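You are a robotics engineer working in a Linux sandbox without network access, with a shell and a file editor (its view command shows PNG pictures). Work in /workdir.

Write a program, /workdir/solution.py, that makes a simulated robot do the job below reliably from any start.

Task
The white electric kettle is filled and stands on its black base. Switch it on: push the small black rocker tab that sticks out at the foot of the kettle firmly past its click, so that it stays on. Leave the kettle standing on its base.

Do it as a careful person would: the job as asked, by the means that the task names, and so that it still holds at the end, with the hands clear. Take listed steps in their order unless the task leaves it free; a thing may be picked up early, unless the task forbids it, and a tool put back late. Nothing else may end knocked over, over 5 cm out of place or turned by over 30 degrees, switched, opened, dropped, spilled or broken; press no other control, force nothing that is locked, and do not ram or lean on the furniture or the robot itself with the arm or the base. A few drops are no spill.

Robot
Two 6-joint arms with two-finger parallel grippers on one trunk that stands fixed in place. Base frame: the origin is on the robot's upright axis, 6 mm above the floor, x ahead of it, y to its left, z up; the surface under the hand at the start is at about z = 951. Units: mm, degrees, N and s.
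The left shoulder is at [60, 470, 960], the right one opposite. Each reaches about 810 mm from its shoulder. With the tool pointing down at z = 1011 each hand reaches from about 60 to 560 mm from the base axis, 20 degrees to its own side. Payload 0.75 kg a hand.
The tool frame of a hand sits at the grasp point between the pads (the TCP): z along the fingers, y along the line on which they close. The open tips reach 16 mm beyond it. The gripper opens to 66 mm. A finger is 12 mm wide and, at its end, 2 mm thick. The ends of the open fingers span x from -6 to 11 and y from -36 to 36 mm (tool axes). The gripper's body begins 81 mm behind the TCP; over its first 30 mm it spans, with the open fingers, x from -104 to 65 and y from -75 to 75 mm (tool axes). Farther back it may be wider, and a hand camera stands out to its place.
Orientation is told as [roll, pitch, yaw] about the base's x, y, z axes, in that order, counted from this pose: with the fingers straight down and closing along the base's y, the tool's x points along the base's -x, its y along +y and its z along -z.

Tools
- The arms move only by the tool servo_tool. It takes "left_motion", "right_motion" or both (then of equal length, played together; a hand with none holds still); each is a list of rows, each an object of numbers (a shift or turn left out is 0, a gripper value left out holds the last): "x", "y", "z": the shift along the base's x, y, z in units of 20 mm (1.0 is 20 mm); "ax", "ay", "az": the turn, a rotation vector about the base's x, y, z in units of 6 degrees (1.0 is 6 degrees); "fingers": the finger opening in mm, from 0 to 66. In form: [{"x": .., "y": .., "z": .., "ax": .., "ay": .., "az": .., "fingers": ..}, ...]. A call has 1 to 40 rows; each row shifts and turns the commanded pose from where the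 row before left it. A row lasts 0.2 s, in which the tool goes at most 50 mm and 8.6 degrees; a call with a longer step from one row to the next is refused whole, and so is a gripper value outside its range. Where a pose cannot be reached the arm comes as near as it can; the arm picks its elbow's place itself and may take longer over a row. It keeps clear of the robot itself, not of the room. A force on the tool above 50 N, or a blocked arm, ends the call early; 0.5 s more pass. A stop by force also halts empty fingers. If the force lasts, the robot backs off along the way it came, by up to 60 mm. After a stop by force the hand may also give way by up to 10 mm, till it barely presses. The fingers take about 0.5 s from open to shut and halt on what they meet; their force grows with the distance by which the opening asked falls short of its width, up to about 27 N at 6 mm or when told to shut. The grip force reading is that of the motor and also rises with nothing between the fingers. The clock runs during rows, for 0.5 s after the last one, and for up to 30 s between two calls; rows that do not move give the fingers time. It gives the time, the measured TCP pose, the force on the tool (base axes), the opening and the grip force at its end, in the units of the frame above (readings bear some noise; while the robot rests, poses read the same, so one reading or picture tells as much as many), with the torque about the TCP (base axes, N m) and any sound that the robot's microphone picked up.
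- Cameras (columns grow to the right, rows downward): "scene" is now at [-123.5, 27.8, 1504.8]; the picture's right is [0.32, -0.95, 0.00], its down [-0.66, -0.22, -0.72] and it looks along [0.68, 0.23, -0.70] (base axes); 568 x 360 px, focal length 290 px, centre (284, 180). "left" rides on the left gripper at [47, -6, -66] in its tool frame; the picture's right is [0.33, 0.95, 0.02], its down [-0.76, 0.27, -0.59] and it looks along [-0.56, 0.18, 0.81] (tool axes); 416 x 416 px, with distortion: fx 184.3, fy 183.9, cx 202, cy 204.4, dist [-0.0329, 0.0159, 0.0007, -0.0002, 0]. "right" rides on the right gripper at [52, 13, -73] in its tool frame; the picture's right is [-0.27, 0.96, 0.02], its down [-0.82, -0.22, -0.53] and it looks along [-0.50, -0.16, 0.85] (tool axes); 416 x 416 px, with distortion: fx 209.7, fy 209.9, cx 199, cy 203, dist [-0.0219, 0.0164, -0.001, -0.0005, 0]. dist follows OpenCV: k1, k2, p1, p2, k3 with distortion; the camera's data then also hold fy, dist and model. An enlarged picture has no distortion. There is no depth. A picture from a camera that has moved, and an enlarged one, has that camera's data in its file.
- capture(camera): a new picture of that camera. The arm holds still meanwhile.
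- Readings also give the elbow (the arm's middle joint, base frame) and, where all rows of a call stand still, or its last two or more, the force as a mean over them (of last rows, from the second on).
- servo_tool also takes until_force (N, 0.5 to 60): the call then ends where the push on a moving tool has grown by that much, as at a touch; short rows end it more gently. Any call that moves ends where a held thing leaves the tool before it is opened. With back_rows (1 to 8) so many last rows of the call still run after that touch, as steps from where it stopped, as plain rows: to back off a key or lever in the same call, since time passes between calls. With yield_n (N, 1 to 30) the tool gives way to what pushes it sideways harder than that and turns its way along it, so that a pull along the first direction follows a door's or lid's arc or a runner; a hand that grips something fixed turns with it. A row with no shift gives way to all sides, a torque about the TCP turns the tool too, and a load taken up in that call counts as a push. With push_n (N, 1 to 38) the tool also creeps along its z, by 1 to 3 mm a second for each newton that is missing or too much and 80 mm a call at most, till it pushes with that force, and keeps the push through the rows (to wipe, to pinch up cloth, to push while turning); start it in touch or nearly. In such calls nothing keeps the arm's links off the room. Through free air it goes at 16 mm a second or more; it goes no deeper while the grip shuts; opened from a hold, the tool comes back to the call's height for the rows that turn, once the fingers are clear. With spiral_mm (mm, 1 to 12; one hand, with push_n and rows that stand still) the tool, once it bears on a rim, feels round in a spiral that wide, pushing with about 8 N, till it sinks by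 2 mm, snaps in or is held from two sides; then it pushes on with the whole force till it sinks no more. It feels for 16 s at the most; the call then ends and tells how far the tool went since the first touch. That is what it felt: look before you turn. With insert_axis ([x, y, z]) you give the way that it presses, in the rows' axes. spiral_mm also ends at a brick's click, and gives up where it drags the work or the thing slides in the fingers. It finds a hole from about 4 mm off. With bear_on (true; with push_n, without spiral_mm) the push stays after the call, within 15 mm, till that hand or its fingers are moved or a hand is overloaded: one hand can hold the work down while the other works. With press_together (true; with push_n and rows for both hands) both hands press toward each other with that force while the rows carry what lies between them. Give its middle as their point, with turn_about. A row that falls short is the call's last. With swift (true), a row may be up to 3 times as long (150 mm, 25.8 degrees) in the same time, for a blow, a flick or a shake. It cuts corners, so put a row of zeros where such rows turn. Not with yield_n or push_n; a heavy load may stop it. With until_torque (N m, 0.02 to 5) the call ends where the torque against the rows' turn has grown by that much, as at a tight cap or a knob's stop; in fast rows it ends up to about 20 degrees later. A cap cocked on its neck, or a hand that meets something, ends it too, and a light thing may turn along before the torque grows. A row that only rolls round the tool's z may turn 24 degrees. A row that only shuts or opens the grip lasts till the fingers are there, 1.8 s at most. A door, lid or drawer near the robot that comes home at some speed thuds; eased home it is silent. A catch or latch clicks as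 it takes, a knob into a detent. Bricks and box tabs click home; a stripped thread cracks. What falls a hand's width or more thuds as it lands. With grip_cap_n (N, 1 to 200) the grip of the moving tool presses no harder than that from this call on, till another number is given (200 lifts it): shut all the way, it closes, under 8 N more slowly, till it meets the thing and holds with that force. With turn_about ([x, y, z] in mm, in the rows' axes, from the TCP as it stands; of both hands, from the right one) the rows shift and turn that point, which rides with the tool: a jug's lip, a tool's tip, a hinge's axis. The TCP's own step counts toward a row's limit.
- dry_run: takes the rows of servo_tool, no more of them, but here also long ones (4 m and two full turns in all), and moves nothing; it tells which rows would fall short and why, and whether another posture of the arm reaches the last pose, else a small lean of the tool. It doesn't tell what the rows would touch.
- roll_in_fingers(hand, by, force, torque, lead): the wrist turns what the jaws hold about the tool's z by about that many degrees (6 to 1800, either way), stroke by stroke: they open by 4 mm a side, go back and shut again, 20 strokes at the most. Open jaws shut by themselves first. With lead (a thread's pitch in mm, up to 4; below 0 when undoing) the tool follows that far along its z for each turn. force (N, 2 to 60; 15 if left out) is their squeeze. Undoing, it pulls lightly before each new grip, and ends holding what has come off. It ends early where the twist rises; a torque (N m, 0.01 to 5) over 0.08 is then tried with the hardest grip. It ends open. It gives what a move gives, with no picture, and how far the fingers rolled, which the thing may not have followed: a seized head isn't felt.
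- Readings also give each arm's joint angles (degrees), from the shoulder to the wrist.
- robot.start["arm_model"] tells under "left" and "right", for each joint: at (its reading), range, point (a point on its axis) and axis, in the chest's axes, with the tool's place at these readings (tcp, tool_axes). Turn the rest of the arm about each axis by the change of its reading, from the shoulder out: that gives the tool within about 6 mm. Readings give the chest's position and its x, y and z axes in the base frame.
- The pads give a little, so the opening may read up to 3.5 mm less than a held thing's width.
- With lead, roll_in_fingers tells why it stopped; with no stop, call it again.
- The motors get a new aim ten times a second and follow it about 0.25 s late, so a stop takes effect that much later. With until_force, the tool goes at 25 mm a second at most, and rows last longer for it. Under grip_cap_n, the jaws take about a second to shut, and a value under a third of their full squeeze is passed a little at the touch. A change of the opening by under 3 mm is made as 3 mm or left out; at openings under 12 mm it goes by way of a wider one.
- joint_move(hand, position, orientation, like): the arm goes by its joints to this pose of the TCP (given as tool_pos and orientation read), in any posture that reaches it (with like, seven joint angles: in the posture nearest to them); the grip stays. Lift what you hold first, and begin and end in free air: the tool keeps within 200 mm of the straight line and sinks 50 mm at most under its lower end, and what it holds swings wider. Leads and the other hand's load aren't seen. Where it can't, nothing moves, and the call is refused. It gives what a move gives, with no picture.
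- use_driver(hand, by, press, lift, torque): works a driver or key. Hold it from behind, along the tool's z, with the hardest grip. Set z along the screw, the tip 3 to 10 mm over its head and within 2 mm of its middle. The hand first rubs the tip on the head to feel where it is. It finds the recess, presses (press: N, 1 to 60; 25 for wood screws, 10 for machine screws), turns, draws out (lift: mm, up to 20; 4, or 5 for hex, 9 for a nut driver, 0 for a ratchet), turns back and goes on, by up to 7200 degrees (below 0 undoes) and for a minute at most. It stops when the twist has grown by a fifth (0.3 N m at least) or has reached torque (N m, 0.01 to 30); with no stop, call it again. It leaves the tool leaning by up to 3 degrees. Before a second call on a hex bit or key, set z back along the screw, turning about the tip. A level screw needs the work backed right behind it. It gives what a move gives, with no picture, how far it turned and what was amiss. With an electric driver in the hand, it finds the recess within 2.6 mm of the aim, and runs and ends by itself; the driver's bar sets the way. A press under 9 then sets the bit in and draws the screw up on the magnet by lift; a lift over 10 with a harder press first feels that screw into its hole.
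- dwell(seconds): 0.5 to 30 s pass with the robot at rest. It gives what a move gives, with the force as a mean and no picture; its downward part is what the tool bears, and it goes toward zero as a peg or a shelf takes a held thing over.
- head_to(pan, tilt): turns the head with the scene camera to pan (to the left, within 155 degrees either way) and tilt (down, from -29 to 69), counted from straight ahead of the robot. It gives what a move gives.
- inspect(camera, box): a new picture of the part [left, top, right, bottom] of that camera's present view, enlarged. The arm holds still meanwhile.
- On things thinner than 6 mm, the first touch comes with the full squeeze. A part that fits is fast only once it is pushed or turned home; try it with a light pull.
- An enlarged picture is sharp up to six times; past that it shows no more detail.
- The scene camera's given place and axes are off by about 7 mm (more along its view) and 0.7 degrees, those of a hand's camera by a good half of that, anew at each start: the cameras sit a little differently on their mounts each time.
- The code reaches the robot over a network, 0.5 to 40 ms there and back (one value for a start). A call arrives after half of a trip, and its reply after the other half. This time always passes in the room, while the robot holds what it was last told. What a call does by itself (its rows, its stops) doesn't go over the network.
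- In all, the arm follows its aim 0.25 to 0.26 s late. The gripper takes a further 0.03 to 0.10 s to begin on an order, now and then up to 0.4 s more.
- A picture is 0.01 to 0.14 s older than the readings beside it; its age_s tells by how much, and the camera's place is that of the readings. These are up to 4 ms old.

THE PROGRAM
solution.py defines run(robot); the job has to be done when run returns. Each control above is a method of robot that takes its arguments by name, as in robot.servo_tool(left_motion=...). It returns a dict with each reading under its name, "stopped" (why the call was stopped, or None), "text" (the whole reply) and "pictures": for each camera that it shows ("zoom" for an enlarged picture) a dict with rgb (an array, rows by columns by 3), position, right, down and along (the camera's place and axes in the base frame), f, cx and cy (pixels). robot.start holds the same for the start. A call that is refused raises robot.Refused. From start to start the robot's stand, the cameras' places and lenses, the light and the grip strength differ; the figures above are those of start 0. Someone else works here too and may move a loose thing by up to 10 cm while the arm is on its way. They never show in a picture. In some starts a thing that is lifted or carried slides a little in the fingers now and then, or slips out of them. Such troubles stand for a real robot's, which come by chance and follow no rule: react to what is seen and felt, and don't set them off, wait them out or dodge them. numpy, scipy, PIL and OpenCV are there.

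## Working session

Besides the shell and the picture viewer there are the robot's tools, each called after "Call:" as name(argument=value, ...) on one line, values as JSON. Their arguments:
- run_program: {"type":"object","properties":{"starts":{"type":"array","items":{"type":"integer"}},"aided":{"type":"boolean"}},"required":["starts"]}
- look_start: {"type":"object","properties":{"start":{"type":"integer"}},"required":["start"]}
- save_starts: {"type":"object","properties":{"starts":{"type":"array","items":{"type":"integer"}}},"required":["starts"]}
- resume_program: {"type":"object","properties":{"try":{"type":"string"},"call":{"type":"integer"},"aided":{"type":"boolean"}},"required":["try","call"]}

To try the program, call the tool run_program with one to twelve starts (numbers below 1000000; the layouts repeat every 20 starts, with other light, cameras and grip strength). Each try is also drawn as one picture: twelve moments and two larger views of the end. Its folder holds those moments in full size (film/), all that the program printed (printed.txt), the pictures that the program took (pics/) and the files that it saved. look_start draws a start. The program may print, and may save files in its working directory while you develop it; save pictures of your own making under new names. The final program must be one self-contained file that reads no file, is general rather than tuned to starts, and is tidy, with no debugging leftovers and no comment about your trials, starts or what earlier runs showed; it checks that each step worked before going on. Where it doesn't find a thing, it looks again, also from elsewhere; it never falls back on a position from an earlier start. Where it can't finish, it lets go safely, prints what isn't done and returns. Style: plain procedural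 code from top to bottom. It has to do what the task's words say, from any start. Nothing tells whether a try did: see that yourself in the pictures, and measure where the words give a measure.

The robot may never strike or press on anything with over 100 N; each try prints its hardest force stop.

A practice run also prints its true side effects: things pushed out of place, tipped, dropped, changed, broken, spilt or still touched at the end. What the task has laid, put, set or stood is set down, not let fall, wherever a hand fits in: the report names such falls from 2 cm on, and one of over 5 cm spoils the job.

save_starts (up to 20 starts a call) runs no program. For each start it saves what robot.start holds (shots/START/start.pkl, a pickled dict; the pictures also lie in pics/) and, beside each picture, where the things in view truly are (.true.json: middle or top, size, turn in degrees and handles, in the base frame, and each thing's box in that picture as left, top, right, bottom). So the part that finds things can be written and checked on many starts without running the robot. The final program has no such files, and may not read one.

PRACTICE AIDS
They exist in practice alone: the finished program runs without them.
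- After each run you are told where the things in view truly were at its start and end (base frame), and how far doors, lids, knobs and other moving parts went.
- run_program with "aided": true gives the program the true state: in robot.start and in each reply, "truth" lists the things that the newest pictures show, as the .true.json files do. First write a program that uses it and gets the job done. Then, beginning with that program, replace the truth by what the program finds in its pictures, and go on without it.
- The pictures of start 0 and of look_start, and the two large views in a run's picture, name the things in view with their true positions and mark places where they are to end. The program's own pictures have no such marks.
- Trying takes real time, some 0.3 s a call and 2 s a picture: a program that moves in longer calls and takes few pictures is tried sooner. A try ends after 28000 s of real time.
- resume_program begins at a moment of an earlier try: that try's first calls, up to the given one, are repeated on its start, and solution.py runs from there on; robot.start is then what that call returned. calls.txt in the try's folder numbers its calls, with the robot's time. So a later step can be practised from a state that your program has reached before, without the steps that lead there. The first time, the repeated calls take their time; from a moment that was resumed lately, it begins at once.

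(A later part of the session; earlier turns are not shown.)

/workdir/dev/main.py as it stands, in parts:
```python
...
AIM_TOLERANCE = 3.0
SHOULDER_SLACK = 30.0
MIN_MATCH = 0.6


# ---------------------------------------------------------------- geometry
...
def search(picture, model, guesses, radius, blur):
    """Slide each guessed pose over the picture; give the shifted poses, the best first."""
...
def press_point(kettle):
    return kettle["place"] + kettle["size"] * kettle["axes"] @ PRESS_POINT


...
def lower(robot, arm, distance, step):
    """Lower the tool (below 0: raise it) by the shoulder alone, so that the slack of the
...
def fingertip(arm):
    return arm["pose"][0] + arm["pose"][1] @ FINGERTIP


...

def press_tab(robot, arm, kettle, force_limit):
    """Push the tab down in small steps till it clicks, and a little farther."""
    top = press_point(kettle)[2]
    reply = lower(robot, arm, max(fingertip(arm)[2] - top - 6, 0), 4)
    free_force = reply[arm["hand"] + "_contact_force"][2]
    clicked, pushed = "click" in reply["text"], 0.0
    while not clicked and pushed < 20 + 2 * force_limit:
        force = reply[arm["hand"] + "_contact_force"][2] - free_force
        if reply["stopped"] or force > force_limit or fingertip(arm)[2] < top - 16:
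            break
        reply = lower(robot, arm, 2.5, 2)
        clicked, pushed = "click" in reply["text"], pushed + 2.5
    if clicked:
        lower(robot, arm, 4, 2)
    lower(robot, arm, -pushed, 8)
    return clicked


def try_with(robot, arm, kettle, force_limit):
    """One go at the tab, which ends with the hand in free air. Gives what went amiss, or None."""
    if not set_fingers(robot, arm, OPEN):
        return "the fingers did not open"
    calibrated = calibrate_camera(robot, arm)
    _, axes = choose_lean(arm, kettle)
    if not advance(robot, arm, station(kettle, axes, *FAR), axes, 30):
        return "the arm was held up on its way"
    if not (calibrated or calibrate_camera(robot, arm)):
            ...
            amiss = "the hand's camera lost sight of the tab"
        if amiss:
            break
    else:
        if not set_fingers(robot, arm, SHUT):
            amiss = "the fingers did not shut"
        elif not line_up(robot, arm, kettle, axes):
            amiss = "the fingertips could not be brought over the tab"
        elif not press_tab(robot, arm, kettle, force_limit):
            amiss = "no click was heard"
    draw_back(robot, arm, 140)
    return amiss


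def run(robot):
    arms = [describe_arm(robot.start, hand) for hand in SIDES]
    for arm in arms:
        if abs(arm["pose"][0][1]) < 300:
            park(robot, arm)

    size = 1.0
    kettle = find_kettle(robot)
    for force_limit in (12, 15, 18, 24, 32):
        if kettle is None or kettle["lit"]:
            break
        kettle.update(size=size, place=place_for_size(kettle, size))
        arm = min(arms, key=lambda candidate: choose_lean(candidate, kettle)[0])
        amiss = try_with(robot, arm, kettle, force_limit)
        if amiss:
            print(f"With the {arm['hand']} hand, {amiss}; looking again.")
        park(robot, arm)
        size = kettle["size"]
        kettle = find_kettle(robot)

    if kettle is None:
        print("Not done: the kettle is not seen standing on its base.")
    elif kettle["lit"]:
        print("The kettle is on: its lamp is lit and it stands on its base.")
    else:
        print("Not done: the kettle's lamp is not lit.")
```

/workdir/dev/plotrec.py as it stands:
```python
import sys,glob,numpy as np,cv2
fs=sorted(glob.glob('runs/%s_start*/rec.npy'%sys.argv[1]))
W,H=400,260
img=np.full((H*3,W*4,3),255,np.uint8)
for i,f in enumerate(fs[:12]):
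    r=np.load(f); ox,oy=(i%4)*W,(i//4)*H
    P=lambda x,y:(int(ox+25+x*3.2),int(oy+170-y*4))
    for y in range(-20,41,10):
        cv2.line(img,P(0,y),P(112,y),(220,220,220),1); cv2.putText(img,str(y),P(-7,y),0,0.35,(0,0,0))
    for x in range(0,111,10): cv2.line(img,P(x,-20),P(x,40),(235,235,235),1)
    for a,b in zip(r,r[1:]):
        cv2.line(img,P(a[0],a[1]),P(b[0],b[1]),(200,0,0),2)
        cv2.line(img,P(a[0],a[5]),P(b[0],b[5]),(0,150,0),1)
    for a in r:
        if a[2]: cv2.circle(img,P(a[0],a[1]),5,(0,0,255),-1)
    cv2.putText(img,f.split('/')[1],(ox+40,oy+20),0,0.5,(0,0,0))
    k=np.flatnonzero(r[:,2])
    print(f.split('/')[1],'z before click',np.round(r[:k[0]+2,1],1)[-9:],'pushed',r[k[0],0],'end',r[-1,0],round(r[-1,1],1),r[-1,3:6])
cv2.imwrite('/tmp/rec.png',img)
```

Call:
run_program(starts=[11,14,16,17,20,22,24,26,29,33,35,38])

```text
start 11: the program ran to its end; ended at 67 s after 58 calls; force stops 0; side effects: none; picture: runs/012_start11/film.png
truly, at the start (base frame, mm): kettle switch middle [571.0, -54.0, 1002.0], turned to 0.0 degrees (shut 0.0, open 14.0); dish brush middle [326.0, -623.0, 983.0], turned -116.0 degrees; food waste caddy lid middle [710.0, -372.0, 1176.0], turned to -0.0 degrees (shut 0.0, open 108.0); food waste caddy middle [711.0, -372.0, 1065.0], turned -128.0 degrees; tea towel middle [405.0, -82.0, 964.0], its own corners [[277.0, -255.0, 962.0], [282.0, -254.0, 964.0], [281.0, -247.0, 965.0], [281.0, -241.0, 968.0]], 26% lying open
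truly, at the end (base frame, mm): kettle switch middle [573.0, -56.0, 992.0], turned to 14.0 degrees (shut 0.0, open 14.0); tea towel middle [405.0, -82.0, 964.0], its own corners [[277.0, -255.0, 962.0], [282.0, -254.0, 964.0], [281.0, -247.0, 965.0], [281.0, -241.0, 968.0]], 26% lying open; dish brush middle [326.0, -623.0, 983.0], turned -116.0 degrees; food waste caddy lid middle [710.0, -372.0, 1176.0], turned to -0.0 degrees (shut 0.0, open 108.0)
truly, parts that move: kettle switch turns from 0 (shut) to 14 (open) degrees: 0 at the start, 0 to 14 on the way, 14 at the end; food waste caddy lid turns from 0 (shut) to 108 (open) degrees: -0 at the start, -0 to -0 on the way, -0 at the end; kettle lid turns from 0 (shut) to 82 (open) degrees: -0 at the start, -0 to -0 on the way, -0 at the end; wall cupboard light button slides from 0 (shut) to 2 (open) mm: -0 at the start, -0 to -0 on the way, -0 at the end; food waste caddy handle turns from -94 (shut) to 94 (open) degrees: -94 at the start, -94 to -94 on the way, -94 at the end
The kettle is on: its lamp is lit and it stands on its base.

start 14: the program ran to its end; ended at 68 s after 57 calls; force stops 0; side effects: none; picture: runs/012_start14/film.png
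truly, at the start (base frame, mm): kettle switch middle [495.0, 65.0, 907.0], turned to 0.0 degrees (shut 0.0, open 14.0); tea towel middle [351.0, 17.0, 874.0], its own corners [[261.0, -154.0, 872.0], [266.0, -152.0, 874.0], [264.0, -146.0, 875.0], [263.0, -141.0, 877.0]], 26% lying open; kettle lid middle [581.0, 125.0, 1077.0], turned to -0.0 degrees (shut 0.0, open 82.0); kettle middle [584.0, 99.0, 980.0], turned -83.0 degrees; food waste caddy lid middle [631.0, -175.0, 1066.0], turned to -0.0 degrees (shut 0.0, open 108.0); kettle base middle [580.0, 129.0, 882.0], turned -83.0 degrees; food waste caddy middle [631.0, -174.0, 965.0], turned -40.0 degrees; food waste caddy handle middle [686.0, -109.0, 1024.0], turned to -94.0 degrees (shut -94.0, open 94.0)
truly, at the end (base frame, mm): kettle switch middle [499.0, 67.0, 899.0], turned to 14.0 degrees (shut 0.0, open 14.0); dish brush middle [344.0, -506.0, 890.0], turned -93.0 degrees; kettle lid middle [583.0, 129.0, 1077.0], turned to -0.0 degrees (shut 0.0, open 82.0); food waste caddy lid middle [631.0, -175.0, 1066.0], turned to -0.0 degrees (shut 0.0, open 108.0)
truly, parts that move: kettle switch turns from 0 (shut) to 14 (open) degrees: 0 at the start, 0 to 14 on the way, 14 at the end; kettle lid turns from 0 (shut) to 82 (open) degrees: -0 at the start, -0 to -0 on the way, -0 at the end; food waste caddy lid turns from 0 (shut) to 108 (open) degrees: -0 at the start, -0 to -0 on the way, -0 at the end; food waste caddy handle turns from -94 (shut) to 94 (open) degrees: -94 at the start, -94 to -94 on the way, -94 at the end; wall cupboard light button slides from 0 (shut) to 2 (open) mm: -0 at the start, -0 to -0 on the way, -0 at the end
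The kettle is on: its lamp is lit and it stands on its base.

start 16: the program ran to its end; ended at 70 s after 59 calls; force stops 0; side effects: none; picture: runs/012_start16/film.png
truly, at the start (base frame, mm): kettle switch middle [515.0, -6.0, 990.0], turned to 0.0 degrees (shut 0.0, open 14.0); dish brush middle [310.0, -580.0, 971.0], turned -81.0 degrees; food waste caddy lid middle [696.0, -281.0, 1171.0], turned to -0.0 degrees (shut 0.0, open 108.0)
truly, at the end (base frame, mm): kettle switch middle [521.0, -3.0, 980.0], turned to 14.0 degrees (shut 0.0, open 14.0); dish brush middle [310.0, -580.0, 971.0], turned -81.0 degrees; tea towel middle [356.0, -51.0, 953.0], its own corners [[250.0, -233.0, 951.0], [254.0, -231.0, 953.0], [253.0, -224.0, 954.0], [253.0, -219.0, 957.0]], 26% lying open; food waste caddy lid middle [696.0, -281.0, 1171.0], turned to -0.0 degrees (shut 0.0, open 108.0)
truly, parts that move: kettle switch turns from 0 (shut) to 14 (open) degrees: 0 at the start, 0 to 14 on the way, 14 at the end; food waste caddy lid turns from 0 (shut) to 108 (open) degrees: -0 at the start, -0 to -0 on the way, -0 at the end; kettle lid turns from 0 (shut) to 82 (open) degrees: -0 at the start, -0 to -0 on the way, -0 at the end; wall cupboard light button slides from 0 (shut) to 2 (open) mm: -0 at the start, -0 to -0 on the way, -0 at the end; food waste caddy handle turns from -94 (shut) to 94 (open) degrees: -94 at the start, -94 to -94 on the way, -94 at the end
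The kettle is on: its lamp is lit and it stands on its base.

start 17: the program ran to its end; ended at 73 s after 61 calls; force stops 0; side effects: none; picture: runs/012_start17/film.png
truly, at the start (base frame, mm): kettle switch middle [578.0, 46.0, 1019.0], turned to 0.0 degrees (shut 0.0, open 14.0); dish brush middle [308.0, -533.0, 1001.0], turned -84.0 degrees
truly, at the end (base frame, mm): kettle switch middle [586.0, 51.0, 1009.0], turned to 14.0 degrees (shut 0.0, open 14.0); dish brush middle [308.0, -533.0, 1001.0], turned -84.0 degrees; tea towel middle [412.0, 14.0, 981.0], its own corners [[287.0, -163.0, 979.0], [292.0, -162.0, 981.0], [291.0, -154.0, 982.0], [291.0, -149.0, 985.0]], 26% lying open
truly, parts that move: kettle switch turns from 0 (shut) to 14 (open) degrees: 0 at the start, 0 to 14 on the way, 14 at the end; kettle lid turns from 0 (shut) to 82 (open) degrees: -0 at the start, -0 to -0 on the way, -0 at the end; food waste caddy lid turns from 0 (shut) to 108 (open) degrees: -0 at the start, -0 to -0 on the way, -0 at the end; food waste caddy handle turns from -94 (shut) to 94 (open) degrees: -94 at the start, -94 to -94 on the way, -94 at the end
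The kettle is on: its lamp is lit and it stands on its base.

start 20: the program ran to its end; ended at 43 s after 35 calls; force stops 0; side effects: none; picture: runs/012_start20/film.png
truly, at the start (base frame, mm): kettle switch middle [568.0, 34.0, 991.0], turned to 0.0 degrees (shut 0.0, open 14.0); dish brush middle [345.0, -560.0, 973.0], turned -77.0 degrees
truly, at the end (base frame, mm): kettle switch middle [569.0, 34.0, 981.0], turned to 14.0 degrees (shut 0.0, open 14.0); dish brush middle [345.0, -560.0, 973.0], turned -77.0 degrees; tea towel middle [407.0, -11.0, 953.0], its own corners [[299.0, -194.0, 952.0], [304.0, -192.0, 953.0], [302.0, -185.0, 955.0], [302.0, -180.0, 957.0]], 26% lying open; food waste caddy lid middle [700.0, -218.0, 1155.0], turned to -0.0 degrees (shut 0.0, open 108.0)
truly, parts that move: kettle switch turns from 0 (shut) to 14 (open) degrees: 0 at the start, 0 to 14 on the way, 14 at the end; food waste caddy lid turns from 0 (shut) to 108 (open) degrees: -0 at the start, -0 to -0 on the way, -0 at the end; kettle lid turns from 0 (shut) to 82 (open) degrees: -0 at the start, -0 to -0 on the way, -0 at the end; food waste caddy handle turns from -94 (shut) to 94 (open) degrees: -94 at the start, -94 to -94 on the way, -94 at the end; wall cupboard light button slides from 0 (shut) to 2 (open) mm: -0 at the start, -0 to -0 on the way, -0 at the end
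The kettle is on: its lamp is lit and it stands on its base.

start 22: the program ran to its end; ended at 42 s after 33 calls; force stops 0; side effects: none; picture: runs/012_start22/film.png
truly, at the start (base frame, mm): kettle switch middle [514.0, -39.0, 913.0], turned to 0.0 degrees (shut 0.0, open 14.0); tea towel middle [363.0, -58.0, 880.0], its own corners [[241.0, -208.0, 878.0], [246.0, -206.0, 880.0], [245.0, -200.0, 881.0], [246.0, -195.0, 883.0]], 26% lying open; kettle lid middle [610.0, 3.0, 1082.0], turned to -0.0 degrees (shut 0.0, open 82.0); kettle middle [607.0, -24.0, 986.0], turned -95.0 degrees; food waste caddy lid middle [642.0, -308.0, 1078.0], turned to -0.0 degrees (shut 0.0, open 108.0); kettle base middle [610.0, 6.0, 888.0], turned -95.0 degrees
truly, at the end (base frame, mm): kettle switch middle [515.0, -39.0, 904.0], turned to 14.0 degrees (shut 0.0, open 14.0); dish brush middle [246.0, -556.0, 896.0], turned -91.0 degrees; food waste caddy lid middle [642.0, -308.0, 1078.0], turned to -0.0 degrees (shut 0.0, open 108.0); tea towel middle [363.0, -58.0, 880.0], its own corners [[241.0, -208.0, 878.0], [246.0, -206.0, 880.0], [245.0, -200.0, 881.0], [246.0, -195.0, 883.0]], 26% lying open; food waste caddy middle [643.0, -309.0, 974.0], turned -129.0 degrees
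truly, parts that move: kettle switch turns from 0 (shut) to 14 (open) degrees: 0 at the start, 0 to 14 on the way, 14 at the end; kettle lid turns from 0 (shut) to 82 (open) degrees: -0 at the start, -0 to -0 on the way, -0 at the end; food waste caddy lid turns from 0 (shut) to 108 (open) degrees: -0 at the start, -0 to -0 on the way, -0 at the end; food waste caddy handle turns from -94 (shut) to 94 (open) degrees: -94 at the start, -94 to -94 on the way, -94 at the end; wall cupboard light button slides from 0 (shut) to 2 (open) mm: -0 at the start, -0 to -0 on the way, -0 at the end
The kettle is on: its lamp is lit and it stands on its base.

start 24: the program ran to its end; ended at 40 s after 32 calls; force stops 0; side effects: none; picture: runs/012_start24/film.png
truly, at the start (base frame, mm): kettle switch middle [533.0, -131.0, 880.0], turned to 0.0 degrees (shut 0.0, open 14.0); tea towel middle [388.0, -149.0, 847.0], its own corners [[270.0, -293.0, 846.0], [275.0, -292.0, 847.0], [274.0, -286.0, 849.0], [275.0, -281.0, 851.0]], 26% lying open; kettle lid middle [626.0, -91.0, 1043.0], turned to -0.0 degrees (shut 0.0, open 82.0); food waste caddy lid middle [654.0, -392.0, 1020.0], turned to -0.0 degrees (shut 0.0, open 108.0); kettle middle [623.0, -117.0, 950.0], turned -95.0 degrees; food waste caddy middle [655.0, -391.0, 929.0], turned -80.0 degrees; kettle base middle [626.0, -88.0, 856.0], turned -95.0 degrees; food waste caddy handle middle [734.0, -378.0, 982.0], turned to -94.0 degrees (shut -94.0, open 94.0); dish brush middle [276.0, -602.0, 863.0], turned -95.0 degrees
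truly, at the end (base frame, mm): kettle switch middle [534.0, -131.0, 871.0], turned to 14.0 degrees (shut 0.0, open 14.0); tea towel middle [388.0, -149.0, 847.0], its own corners [[270.0, -293.0, 846.0], [275.0, -292.0, 847.0], [274.0, -286.0, 849.0], [275.0, -281.0, 851.0]], 26% lying open; food waste caddy lid middle [654.0, -392.0, 1020.0], turned to -0.0 degrees (shut 0.0, open 108.0); dish brush middle [276.0, -602.0, 863.0], turned -95.0 degrees
truly, parts that move: kettle switch turns from 0 (shut) to 14 (open) degrees: 0 at the start, 0 to 14 on the way, 14 at the end; kettle lid turns from 0 (shut) to 82 (open) degrees: -0 at the start, -0 to -0 on the way, -0 at the end; food waste caddy lid turns from 0 (shut) to 108 (open) degrees: -0 at the start, -0 to -0 on the way, -0 at the end; food waste caddy handle turns from -94 (shut) to 94 (open) degrees: -94 at the start, -94 to -94 on the way, -94 at the end; wall cupboard light button slides from 0 (shut) to 2 (open) mm: -0 at the start, -0 to -0 on the way, -0 at the end
The kettle is on: its lamp is lit and it stands on its base.

start 26: the program ran to its end; ended at 38 s after 29 calls; force stops 0; side effects: none; picture: runs/012_start26/film.png
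truly, at the start (base frame, mm): kettle switch middle [574.0, 36.0, 987.0], turned to 0.0 degrees (shut 0.0, open 14.0); dish brush middle [419.0, -541.0, 969.0], turned -135.0 degrees
truly, at the end (base frame, mm): kettle switch middle [575.0, 36.0, 977.0], turned to 14.0 degrees (shut 0.0, open 14.0); dish brush middle [419.0, -541.0, 969.0], turned -135.0 degrees; tea towel middle [414.0, -6.0, 950.0], its own corners [[303.0, -185.0, 949.0], [308.0, -183.0, 950.0], [306.0, -176.0, 952.0], [306.0, -171.0, 954.0]], 26% lying open
truly, parts that move: kettle switch turns from 0 (shut) to 14 (open) degrees: 0 at the start, 0 to 14 on the way, 14 at the end; kettle lid turns from 0 (shut) to 82 (open) degrees: -0 at the start, -0 to -0 on the way, -0 at the end; food waste caddy lid turns from 0 (shut) to 108 (open) degrees: -0 at the start, -0 to -0 on the way, -0 at the end; food waste caddy handle turns from -94 (shut) to 94 (open) degrees: -94 at the start, -94 to -94 on the way, -94 at the end; wall cupboard light button slides from 0 (shut) to 2 (open) mm: -0 at the start, -0 to -0 on the way, -0 at the end
The kettle is on: its lamp is lit and it stands on its base.

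start 29: the program ran to its end; ended at 40 s after 31 calls; force stops 0; side effects: none; picture: runs/012_start29/film.png
truly, at the start (base frame, mm): kettle switch middle [572.0, -106.0, 987.0], turned to 0.0 degrees (shut 0.0, open 14.0); tea towel middle [409.0, -129.0, 950.0], its own corners [[280.0, -294.0, 949.0], [285.0, -293.0, 950.0], [284.0, -286.0, 952.0], [285.0, -281.0, 954.0]], 26% lying open; kettle lid middle [676.0, -59.0, 1170.0], turned to -0.0 degrees (shut 0.0, open 82.0); kettle middle [674.0, -88.0, 1066.0], turned -94.0 degrees
truly, at the end (base frame, mm): kettle switch middle [573.0, -106.0, 977.0], turned to 14.0 degrees (shut 0.0, open 14.0); tea towel middle [409.0, -129.0, 950.0], its own corners [[280.0, -294.0, 949.0], [285.0, -293.0, 950.0], [284.0, -286.0, 952.0], [285.0, -281.0, 954.0]], 26% lying open; dish brush middle [279.0, -656.0, 968.0], turned -85.0 degrees
truly, parts that move: kettle switch turns from 0 (shut) to 14 (open) degrees: 0 at the start, 0 to 14 on the way, 14 at the end; kettle lid turns from 0 (shut) to 82 (open) degrees: -0 at the start, -0 to -0 on the way, -0 at the end; food waste caddy lid turns from 0 (shut) to 108 (open) degrees: -0 at the start, -0 to -0 on the way, -0 at the end; wall cupboard light button slides from 0 (shut) to 2 (open) mm: -0 at the start, -0 to -0 on the way, -0 at the end; food waste caddy handle turns from -94 (shut) to 94 (open) degrees: -94 at the start, -94 to -94 on the way, -94 at the end
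The kettle is on: its lamp is lit and it stands on its base.

start 33: the program ran to its end; ended at 43 s after 34 calls; force stops 0; side effects: none; picture: runs/012_start33/film.png
truly, at the start (base frame, mm): kettle switch middle [506.0, -79.0, 900.0], turned to 0.0 degrees (shut 0.0, open 14.0); tea towel middle [359.0, -110.0, 867.0], its own corners [[251.0, -267.0, 865.0], [256.0, -265.0, 867.0], [254.0, -259.0, 868.0], [255.0, -254.0, 870.0]], 26% lying open; kettle lid middle [597.0, -30.0, 1067.0], turned to -0.0 degrees (shut 0.0, open 82.0); food waste caddy lid middle [626.0, -307.0, 1037.0], turned to -0.0 degrees (shut 0.0, open 108.0); kettle middle [597.0, -57.0, 972.0], turned -90.0 degrees; food waste caddy middle [626.0, -307.0, 947.0], turned -61.0 degrees; kettle base middle [597.0, -27.0, 875.0], turned -90.0 degrees; food waste caddy handle middle [704.0, -264.0, 1000.0], turned to -94.0 degrees (shut -94.0, open 94.0)
truly, at the end (base frame, mm): kettle switch middle [507.0, -78.0, 891.0], turned to 14.0 degrees (shut 0.0, open 14.0); food waste caddy lid middle [626.0, -307.0, 1037.0], turned to -0.0 degrees (shut 0.0, open 108.0); tea towel middle [359.0, -110.0, 867.0], its own corners [[251.0, -267.0, 865.0], [256.0, -265.0, 867.0], [254.0, -259.0, 868.0], [255.0, -254.0, 870.0]], 26% lying open; dish brush middle [267.0, -589.0, 884.0], turned -89.0 degrees; food waste caddy middle [626.0, -307.0, 947.0], turned -61.0 degrees
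truly, parts that move: kettle switch turns from 0 (shut) to 14 (open) degrees: 0 at the start, 0 to 14 on the way, 14 at the end; kettle lid turns from 0 (shut) to 82 (open) degrees: -0 at the start, -0 to -0 on the way, -0 at the end; food waste caddy lid turns from 0 (shut) to 108 (open) degrees: -0 at the start, -0 to -0 on the way, -0 at the end; food waste caddy handle turns from -94 (shut) to 94 (open) degrees: -94 at the start, -94 to -94 on the way, -94 at the end; wall cupboard light button slides from 0 (shut) to 2 (open) mm: -0 at the start, -0 to -0 on the way, -0 at the end
The kettle is on: its lamp is lit and it stands on its base.

start 35: the program ran to its end; ended at 41 s after 32 calls; force stops 0; side effects: none; picture: runs/012_start35/film.png
truly, at the start (base frame, mm): kettle switch middle [597.0, -44.0, 1010.0], turned to 0.0 degrees (shut 0.0, open 14.0); dish brush middle [283.0, -580.0, 989.0], turned -100.0 degrees; food waste caddy lid middle [698.0, -313.0, 1171.0], turned to -0.0 degrees (shut 0.0, open 108.0); food waste caddy middle [699.0, -314.0, 1066.0], turned -145.0 degrees
truly, at the end (base frame, mm): kettle switch middle [598.0, -43.0, 1000.0], turned to 14.0 degrees (shut 0.0, open 14.0); dish brush middle [283.0, -580.0, 989.0], turned -100.0 degrees; tea towel middle [428.0, -60.0, 972.0], its own corners [[286.0, -225.0, 970.0], [291.0, -223.0, 972.0], [291.0, -216.0, 974.0], [291.0, -211.0, 976.0]], 26% lying open; food waste caddy lid middle [698.0, -313.0, 1171.0], turned to -0.0 degrees (shut 0.0, open 108.0)
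truly, parts that move: kettle switch turns from 0 (shut) to 14 (open) degrees: 0 at the start, 0 to 14 on the way, 14 at the end; food waste caddy lid turns from 0 (shut) to 108 (open) degrees: -0 at the start, -0 to -0 on the way, -0 at the end; kettle lid turns from 0 (shut) to 82 (open) degrees: -0 at the start, -0 to -0 on the way, -0 at the end; food waste caddy handle turns from -94 (shut) to 94 (open) degrees: -94 at the start, -94 to -94 on the way, -94 at the end
The kettle is on: its lamp is lit and it stands on its base.

start 38: the program ran to its end; ended at 41 s after 32 calls; force stops 0; side effects: none; picture: runs/012_start38/film.png
truly, at the start (base frame, mm): kettle switch middle [553.0, 34.0, 879.0], turned to 0.0 degrees (shut 0.0, open 14.0); tea towel middle [414.0, -11.0, 846.0], its own corners [[326.0, -175.0, 844.0], [330.0, -173.0, 846.0], [329.0, -167.0, 847.0], [328.0, -163.0, 849.0]], 26% lying open; kettle lid middle [636.0, 92.0, 1041.0], turned to -0.0 degrees (shut 0.0, open 82.0); kettle middle [639.0, 66.0, 948.0], turned -84.0 degrees; food waste caddy lid middle [680.0, -193.0, 1036.0], turned to -0.0 degrees (shut 0.0, open 108.0); kettle base middle [635.0, 95.0, 854.0], turned -84.0 degrees
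truly, at the end (base frame, mm): kettle switch middle [553.0, 35.0, 870.0], turned to 14.0 degrees (shut 0.0, open 14.0); dish brush middle [392.0, -524.0, 862.0], turned -83.0 degrees
truly, parts that move: kettle switch turns from 0 (shut) to 14 (open) degrees: 0 at the start, 0 to 14 on the way, 14 at the end; kettle lid turns from 0 (shut) to 82 (open) degrees: -0 at the start, -0 to -0 on the way, -0 at the end; food waste caddy lid turns from 0 (shut) to 108 (open) degrees: -0 at the start, -0 to -0 on the way, -0 at the end; food waste caddy handle turns from -94 (shut) to 94 (open) degrees: -94 at the start, -94 to -94 on the way, -94 at the end; wall cupboard light button slides from 0 (shut) to 2 (open) mm: -0 at the start, -0 to -0 on the way, -0 at the end
The kettle is on: its lamp is lit and it stands on its base.
```

```bash
cd /workdir && python3 dev/plotrec.py 012; for s in 11 14 16 17; do echo == $s; grep "track_kettle" runs/012_start$s/log.txt | tail -n +3 | sed 's/.* d \[/d [/'; done
```

```text
012_start11 z before click [  0.7   0.4   0.3  -0.5  -0.6  -0.4  -1.6  -9.8 -10.3] pushed 81.0 end 90.0 -21.5 [-10.4  -9.3  22.2]
012_start14 z before click [  0.5   0.3   0.2   0.1   0.1   0.1   0.2 -11.5 -11.3] pushed 75.0 end 81.0 -18.9 [-1.3 -0.5 22.6]
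012_start16 z before click [ 1.7  1.8  1.8  1.7  1.6  1.6  1.2 -7.4 -7.3] pushed 51.0 end 99.0 -21.0 [-14.5 -13.   27.9]
012_start17 z before click [ 0.9  1.1  0.7  0.6  0.5  0.5  0.6 -9.7 -9.7] pushed 69.0 end 102.0 -15.8 [-18.5 -19.2  21.2]
012_start20 z before click [ 5.1  2.5  2.8  1.9  1.6  1.6  1.4  1.6 -9.1] pushed 27.0 end 27.0 -9.1 [-18.5 -18.9  -0.8]
012_start22 z before click [ 8.2  5.2  3.3  0.6  0.2  0.  -9. ] pushed 18.0 end 18.0 -9.0 [-10.7 -12.8   1.3]
012_start24 z before click [ 6.8  3.7  2.8  2.3  0.7 -6.4] pushed 15.0 end 15.0 -6.4 [-6.9 -5.3  4.6]
012_start26 z before click [10.1  9.2  3.9 -1.4 -5.6] pushed 12.0 end 12.0 -5.6 [-19.9 -20.   -3. ]
012_start29 z before click [ 8.1  4.4  3.3  1.1  1.2 -6. ] pushed 15.0 end 15.0 -6.0 [-8.9 -5.5  0.4]
012_start33 z before click [  7.8   5.5   2.5  -0.   -0.   -0.2  -0.4 -10.7] pushed 21.0 end 21.0 -10.7 [-7.8 -9.5  1.4]
012_start35 z before click [  6.3   6.2   1.2   0.8   0.6   0.2   0.3 -10.7] pushed 21.0 end 21.0 -10.7 [-18.6 -16.6  -4.1]
012_start38 z before click [ 9.7  6.6  3.7  0.6  0.1 -5.9] pushed 15.0 end 15.0 -5.9 [-10.2 -12.4   1.8]
== 11
d [ 0.1 -0.4  0.5] rel [ 1.1  0.9 18.6] skew [-0.5 -0.7  0.6]
d [ 0.   0.5 -0. ] rel [-2.5  0.6  2.4] skew [-0.7 -0.3  0.7]
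d [ 0.7  0.7 -0.6] rel [-3.6  0.5  2.1] skew [-0.6 -0.5  0.5]
d [ 0.8  0.8 -0.7] rel [-7. -1.  2.] skew [-0.5 -0.4  0.6]
d [ 0.6  0.9 -0.5] rel [-9.2 -0.7  1.4] skew [-0.5 -0.6  0.5]
d [ 0.6  1.3 -1. ] rel [-9.2 -1.   0.4] skew [-0.3 -0.8  0.4]
== 14
d [-0.2  0.2  0.2] rel [-0.5 -0.5 18.5] skew [-1.  -1.2  1.1]
d [-0.   0.3  0.2] rel [-0.7  0.9  1. ] skew [-1.1 -1.1  1.1]
d [ 0.1  0.2 -0.1] rel [-2.9  1.3  0.9] skew [-1.1 -1.2  1.1]
d [ 0.1 -0.  -0.3] rel [-4.8  0.6  0.8] skew [-1.  -1.3  1.1]
d [-0.1  0.2 -0.4] rel [-5.7 -0.6  0.9] skew [-1.  -1.3  1.2]
d [ 0.   0.2 -0.3] rel [-6.4 -0.6  0.4] skew [-0.9 -1.4  1.2]
== 16
d [ 0.1 -0.1  0.6] rel [ 0.8  0.7 19.2] skew [ 2.3  2.7 -2.8]
d [-0.   0.1  0.4] rel [-2.  -0.1  2. ] skew [ 2.3  2.8 -3. ]
d [ 0.3 -0.1  0.2] rel [-5.7  0.1  1.8] skew [ 2.4  2.7 -3. ]
d [ 0.  -0.2  0.1] rel [-8.3  0.   1.6] skew [ 2.4  2.5 -2.9]
== 17
d [0.5 0.4 0.6] rel [ 4.1  0.  18.2] skew [ 1.8  0.4 -1.5]
d [ 0.5  0.1 -0.1] rel [ 1.8 -0.4  2. ] skew [ 1.8  0.5 -1.5]
d [ 0.1 -0.  -0.3] rel [-0.4 -0.7  1.6] skew [ 1.9  0.3 -1.5]
d [-0.1 -0.1 -0.5] rel [-2.2 -1.2  1.8] skew [ 2.   0.2 -1.5]
d [ 0.4  0.1 -0.7] rel [-3.8 -0.7  1.4] skew [ 2.   0.1 -1.4]
```

View /tmp/rec.png

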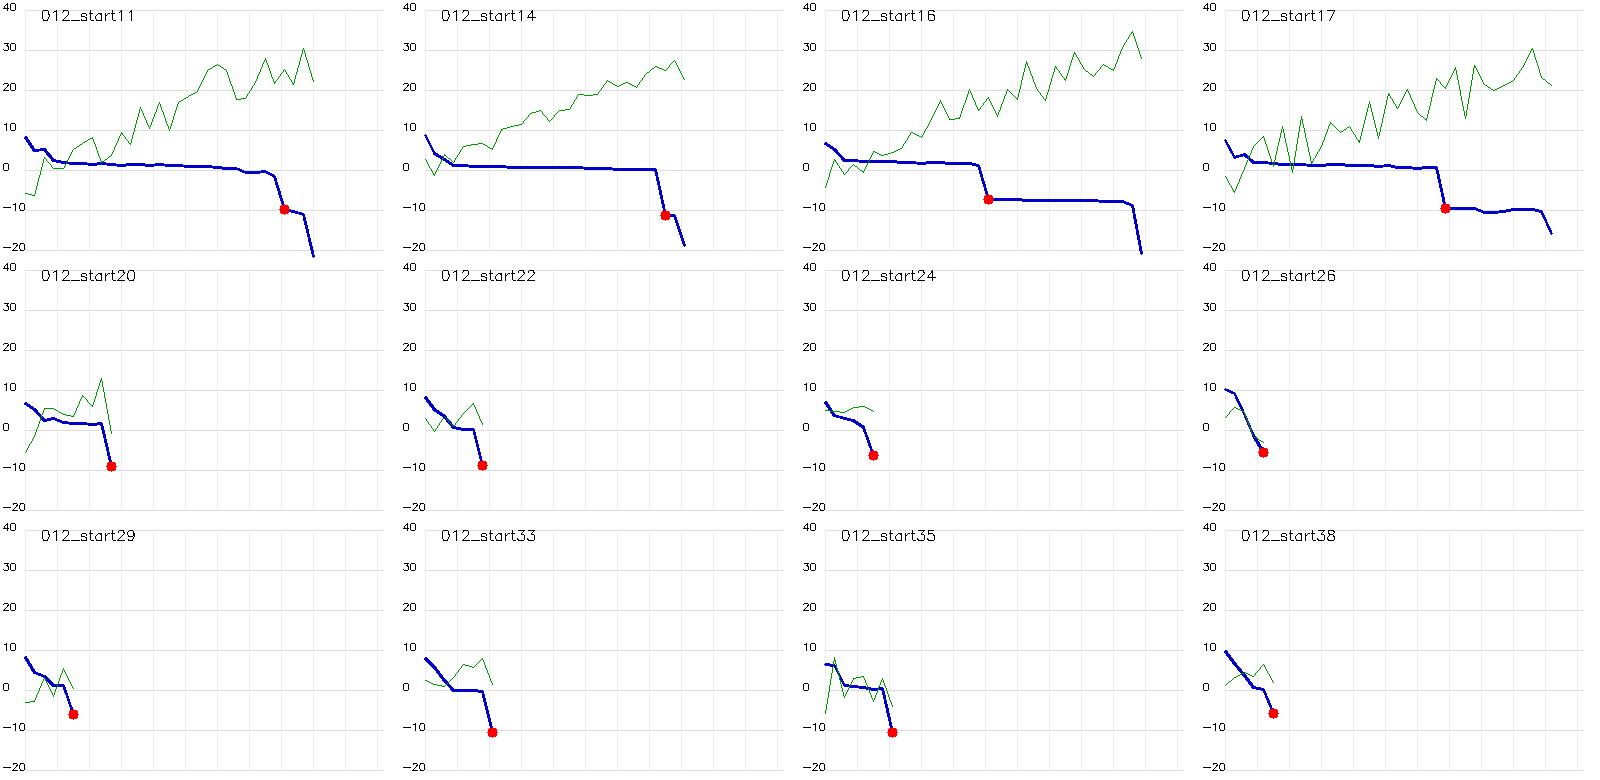

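```bash
cd /workdir && python3 - <<'EOF'
s=open('dev/main.py').read()
a=s.index('def press_tab'); b=s.index('def try_with')
s=s[:a]+'''def press_tab(robot, arm, kettle):
    """Bear on the tab a little harder at each step till it clicks, then ease off.
    Gives what went amiss, or None."""
    top = press_point(kettle)[2]
    reply = lower(robot, arm, max(fingertip(arm)[2] - top - 6, 0), 4)
    height = arm["aim"][0][2]
    amiss = None
    while amiss is None and "click" not in reply["text"]:
        if reply["stopped"] or height - arm["aim"][0][2] > LONGEST_PUSH:
            amiss = "the tab did not give"
        elif fingertip(arm)[2] < top - CLICK_DEPTH:
            amiss = "the fingertips sank without a click"
        else:
            reply = lower(robot, arm, 3, 2)
    if amiss is None and fingertip(arm)[2] > top - CLICK_DEPTH:
        lower(robot, arm, 4, 2)
    lower(robot, arm, min(arm["aim"][0][2] - height, 0), 5)
    return amiss


'''+s[b:]
s=s.replace('''        elif not press_tab(robot, arm, kettle, force_limit):
            amiss = "no click was heard"
''','''        else:
            amiss = press_tab(robot, arm, kettle)
''')
s=s.replace('def try_with(robot, arm, kettle, force_limit)','def try_with(robot, arm, kettle)').replace('try_with(robot, arm, kettle, force_limit)','try_with(robot, arm, kettle)')
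s=s.replace('for force_limit in (12, 15, 18, 24, 32):','for _ in range(4):')
s=s.replace('SHOULDER_SLACK = 30.0\n','SHOULDER_SLACK = 30.0\nCLICK_DEPTH = 7.0\nLONGEST_PUSH = 125.0\n')
open('dev/main.py','w').write(s)
EOF
cat dev/main.py dev/shim.py > solution.py
cat > dev/summ.py <<'EOF'
import sys,glob,re,numpy as np
for f in sorted(glob.glob('runs/%s_start*/log.txt'%sys.argv[1]),key=lambda f:int(f.split('start')[1].split('/')[0])):
    L=open(f).read().split('\n'); out=[]
    for i,l in enumerate(L):
        if 'press_tab' in l:
            j=i-1
            while L[j].startswith('mv'): j-=1
            mv=L[j+1:i]; rel=[np.array(re.search(r'rel \[(.*?)\]',m).group(1).split(),float) for m in mv]
            k=[n for n,m in enumerate(mv) if 'click' in m]
            n=k[0] if k else len(mv)-2
            out.append('%s steps %d %s before %s after %.1f'%(mv[0][3],n,'click' if k else 'NOCLICK',rel[n-1],rel[n][2]))
    m=[float(x) for x in re.findall(r'True match (\S+)',' '.join(L))]
    print(f.split('/')[1],'minmatch',min(m),'fails',sum('False match' in l for l in L),'tracks',sum('track_kettle' in l for l in L),*out)
EOF
```

```text
(no output)
```

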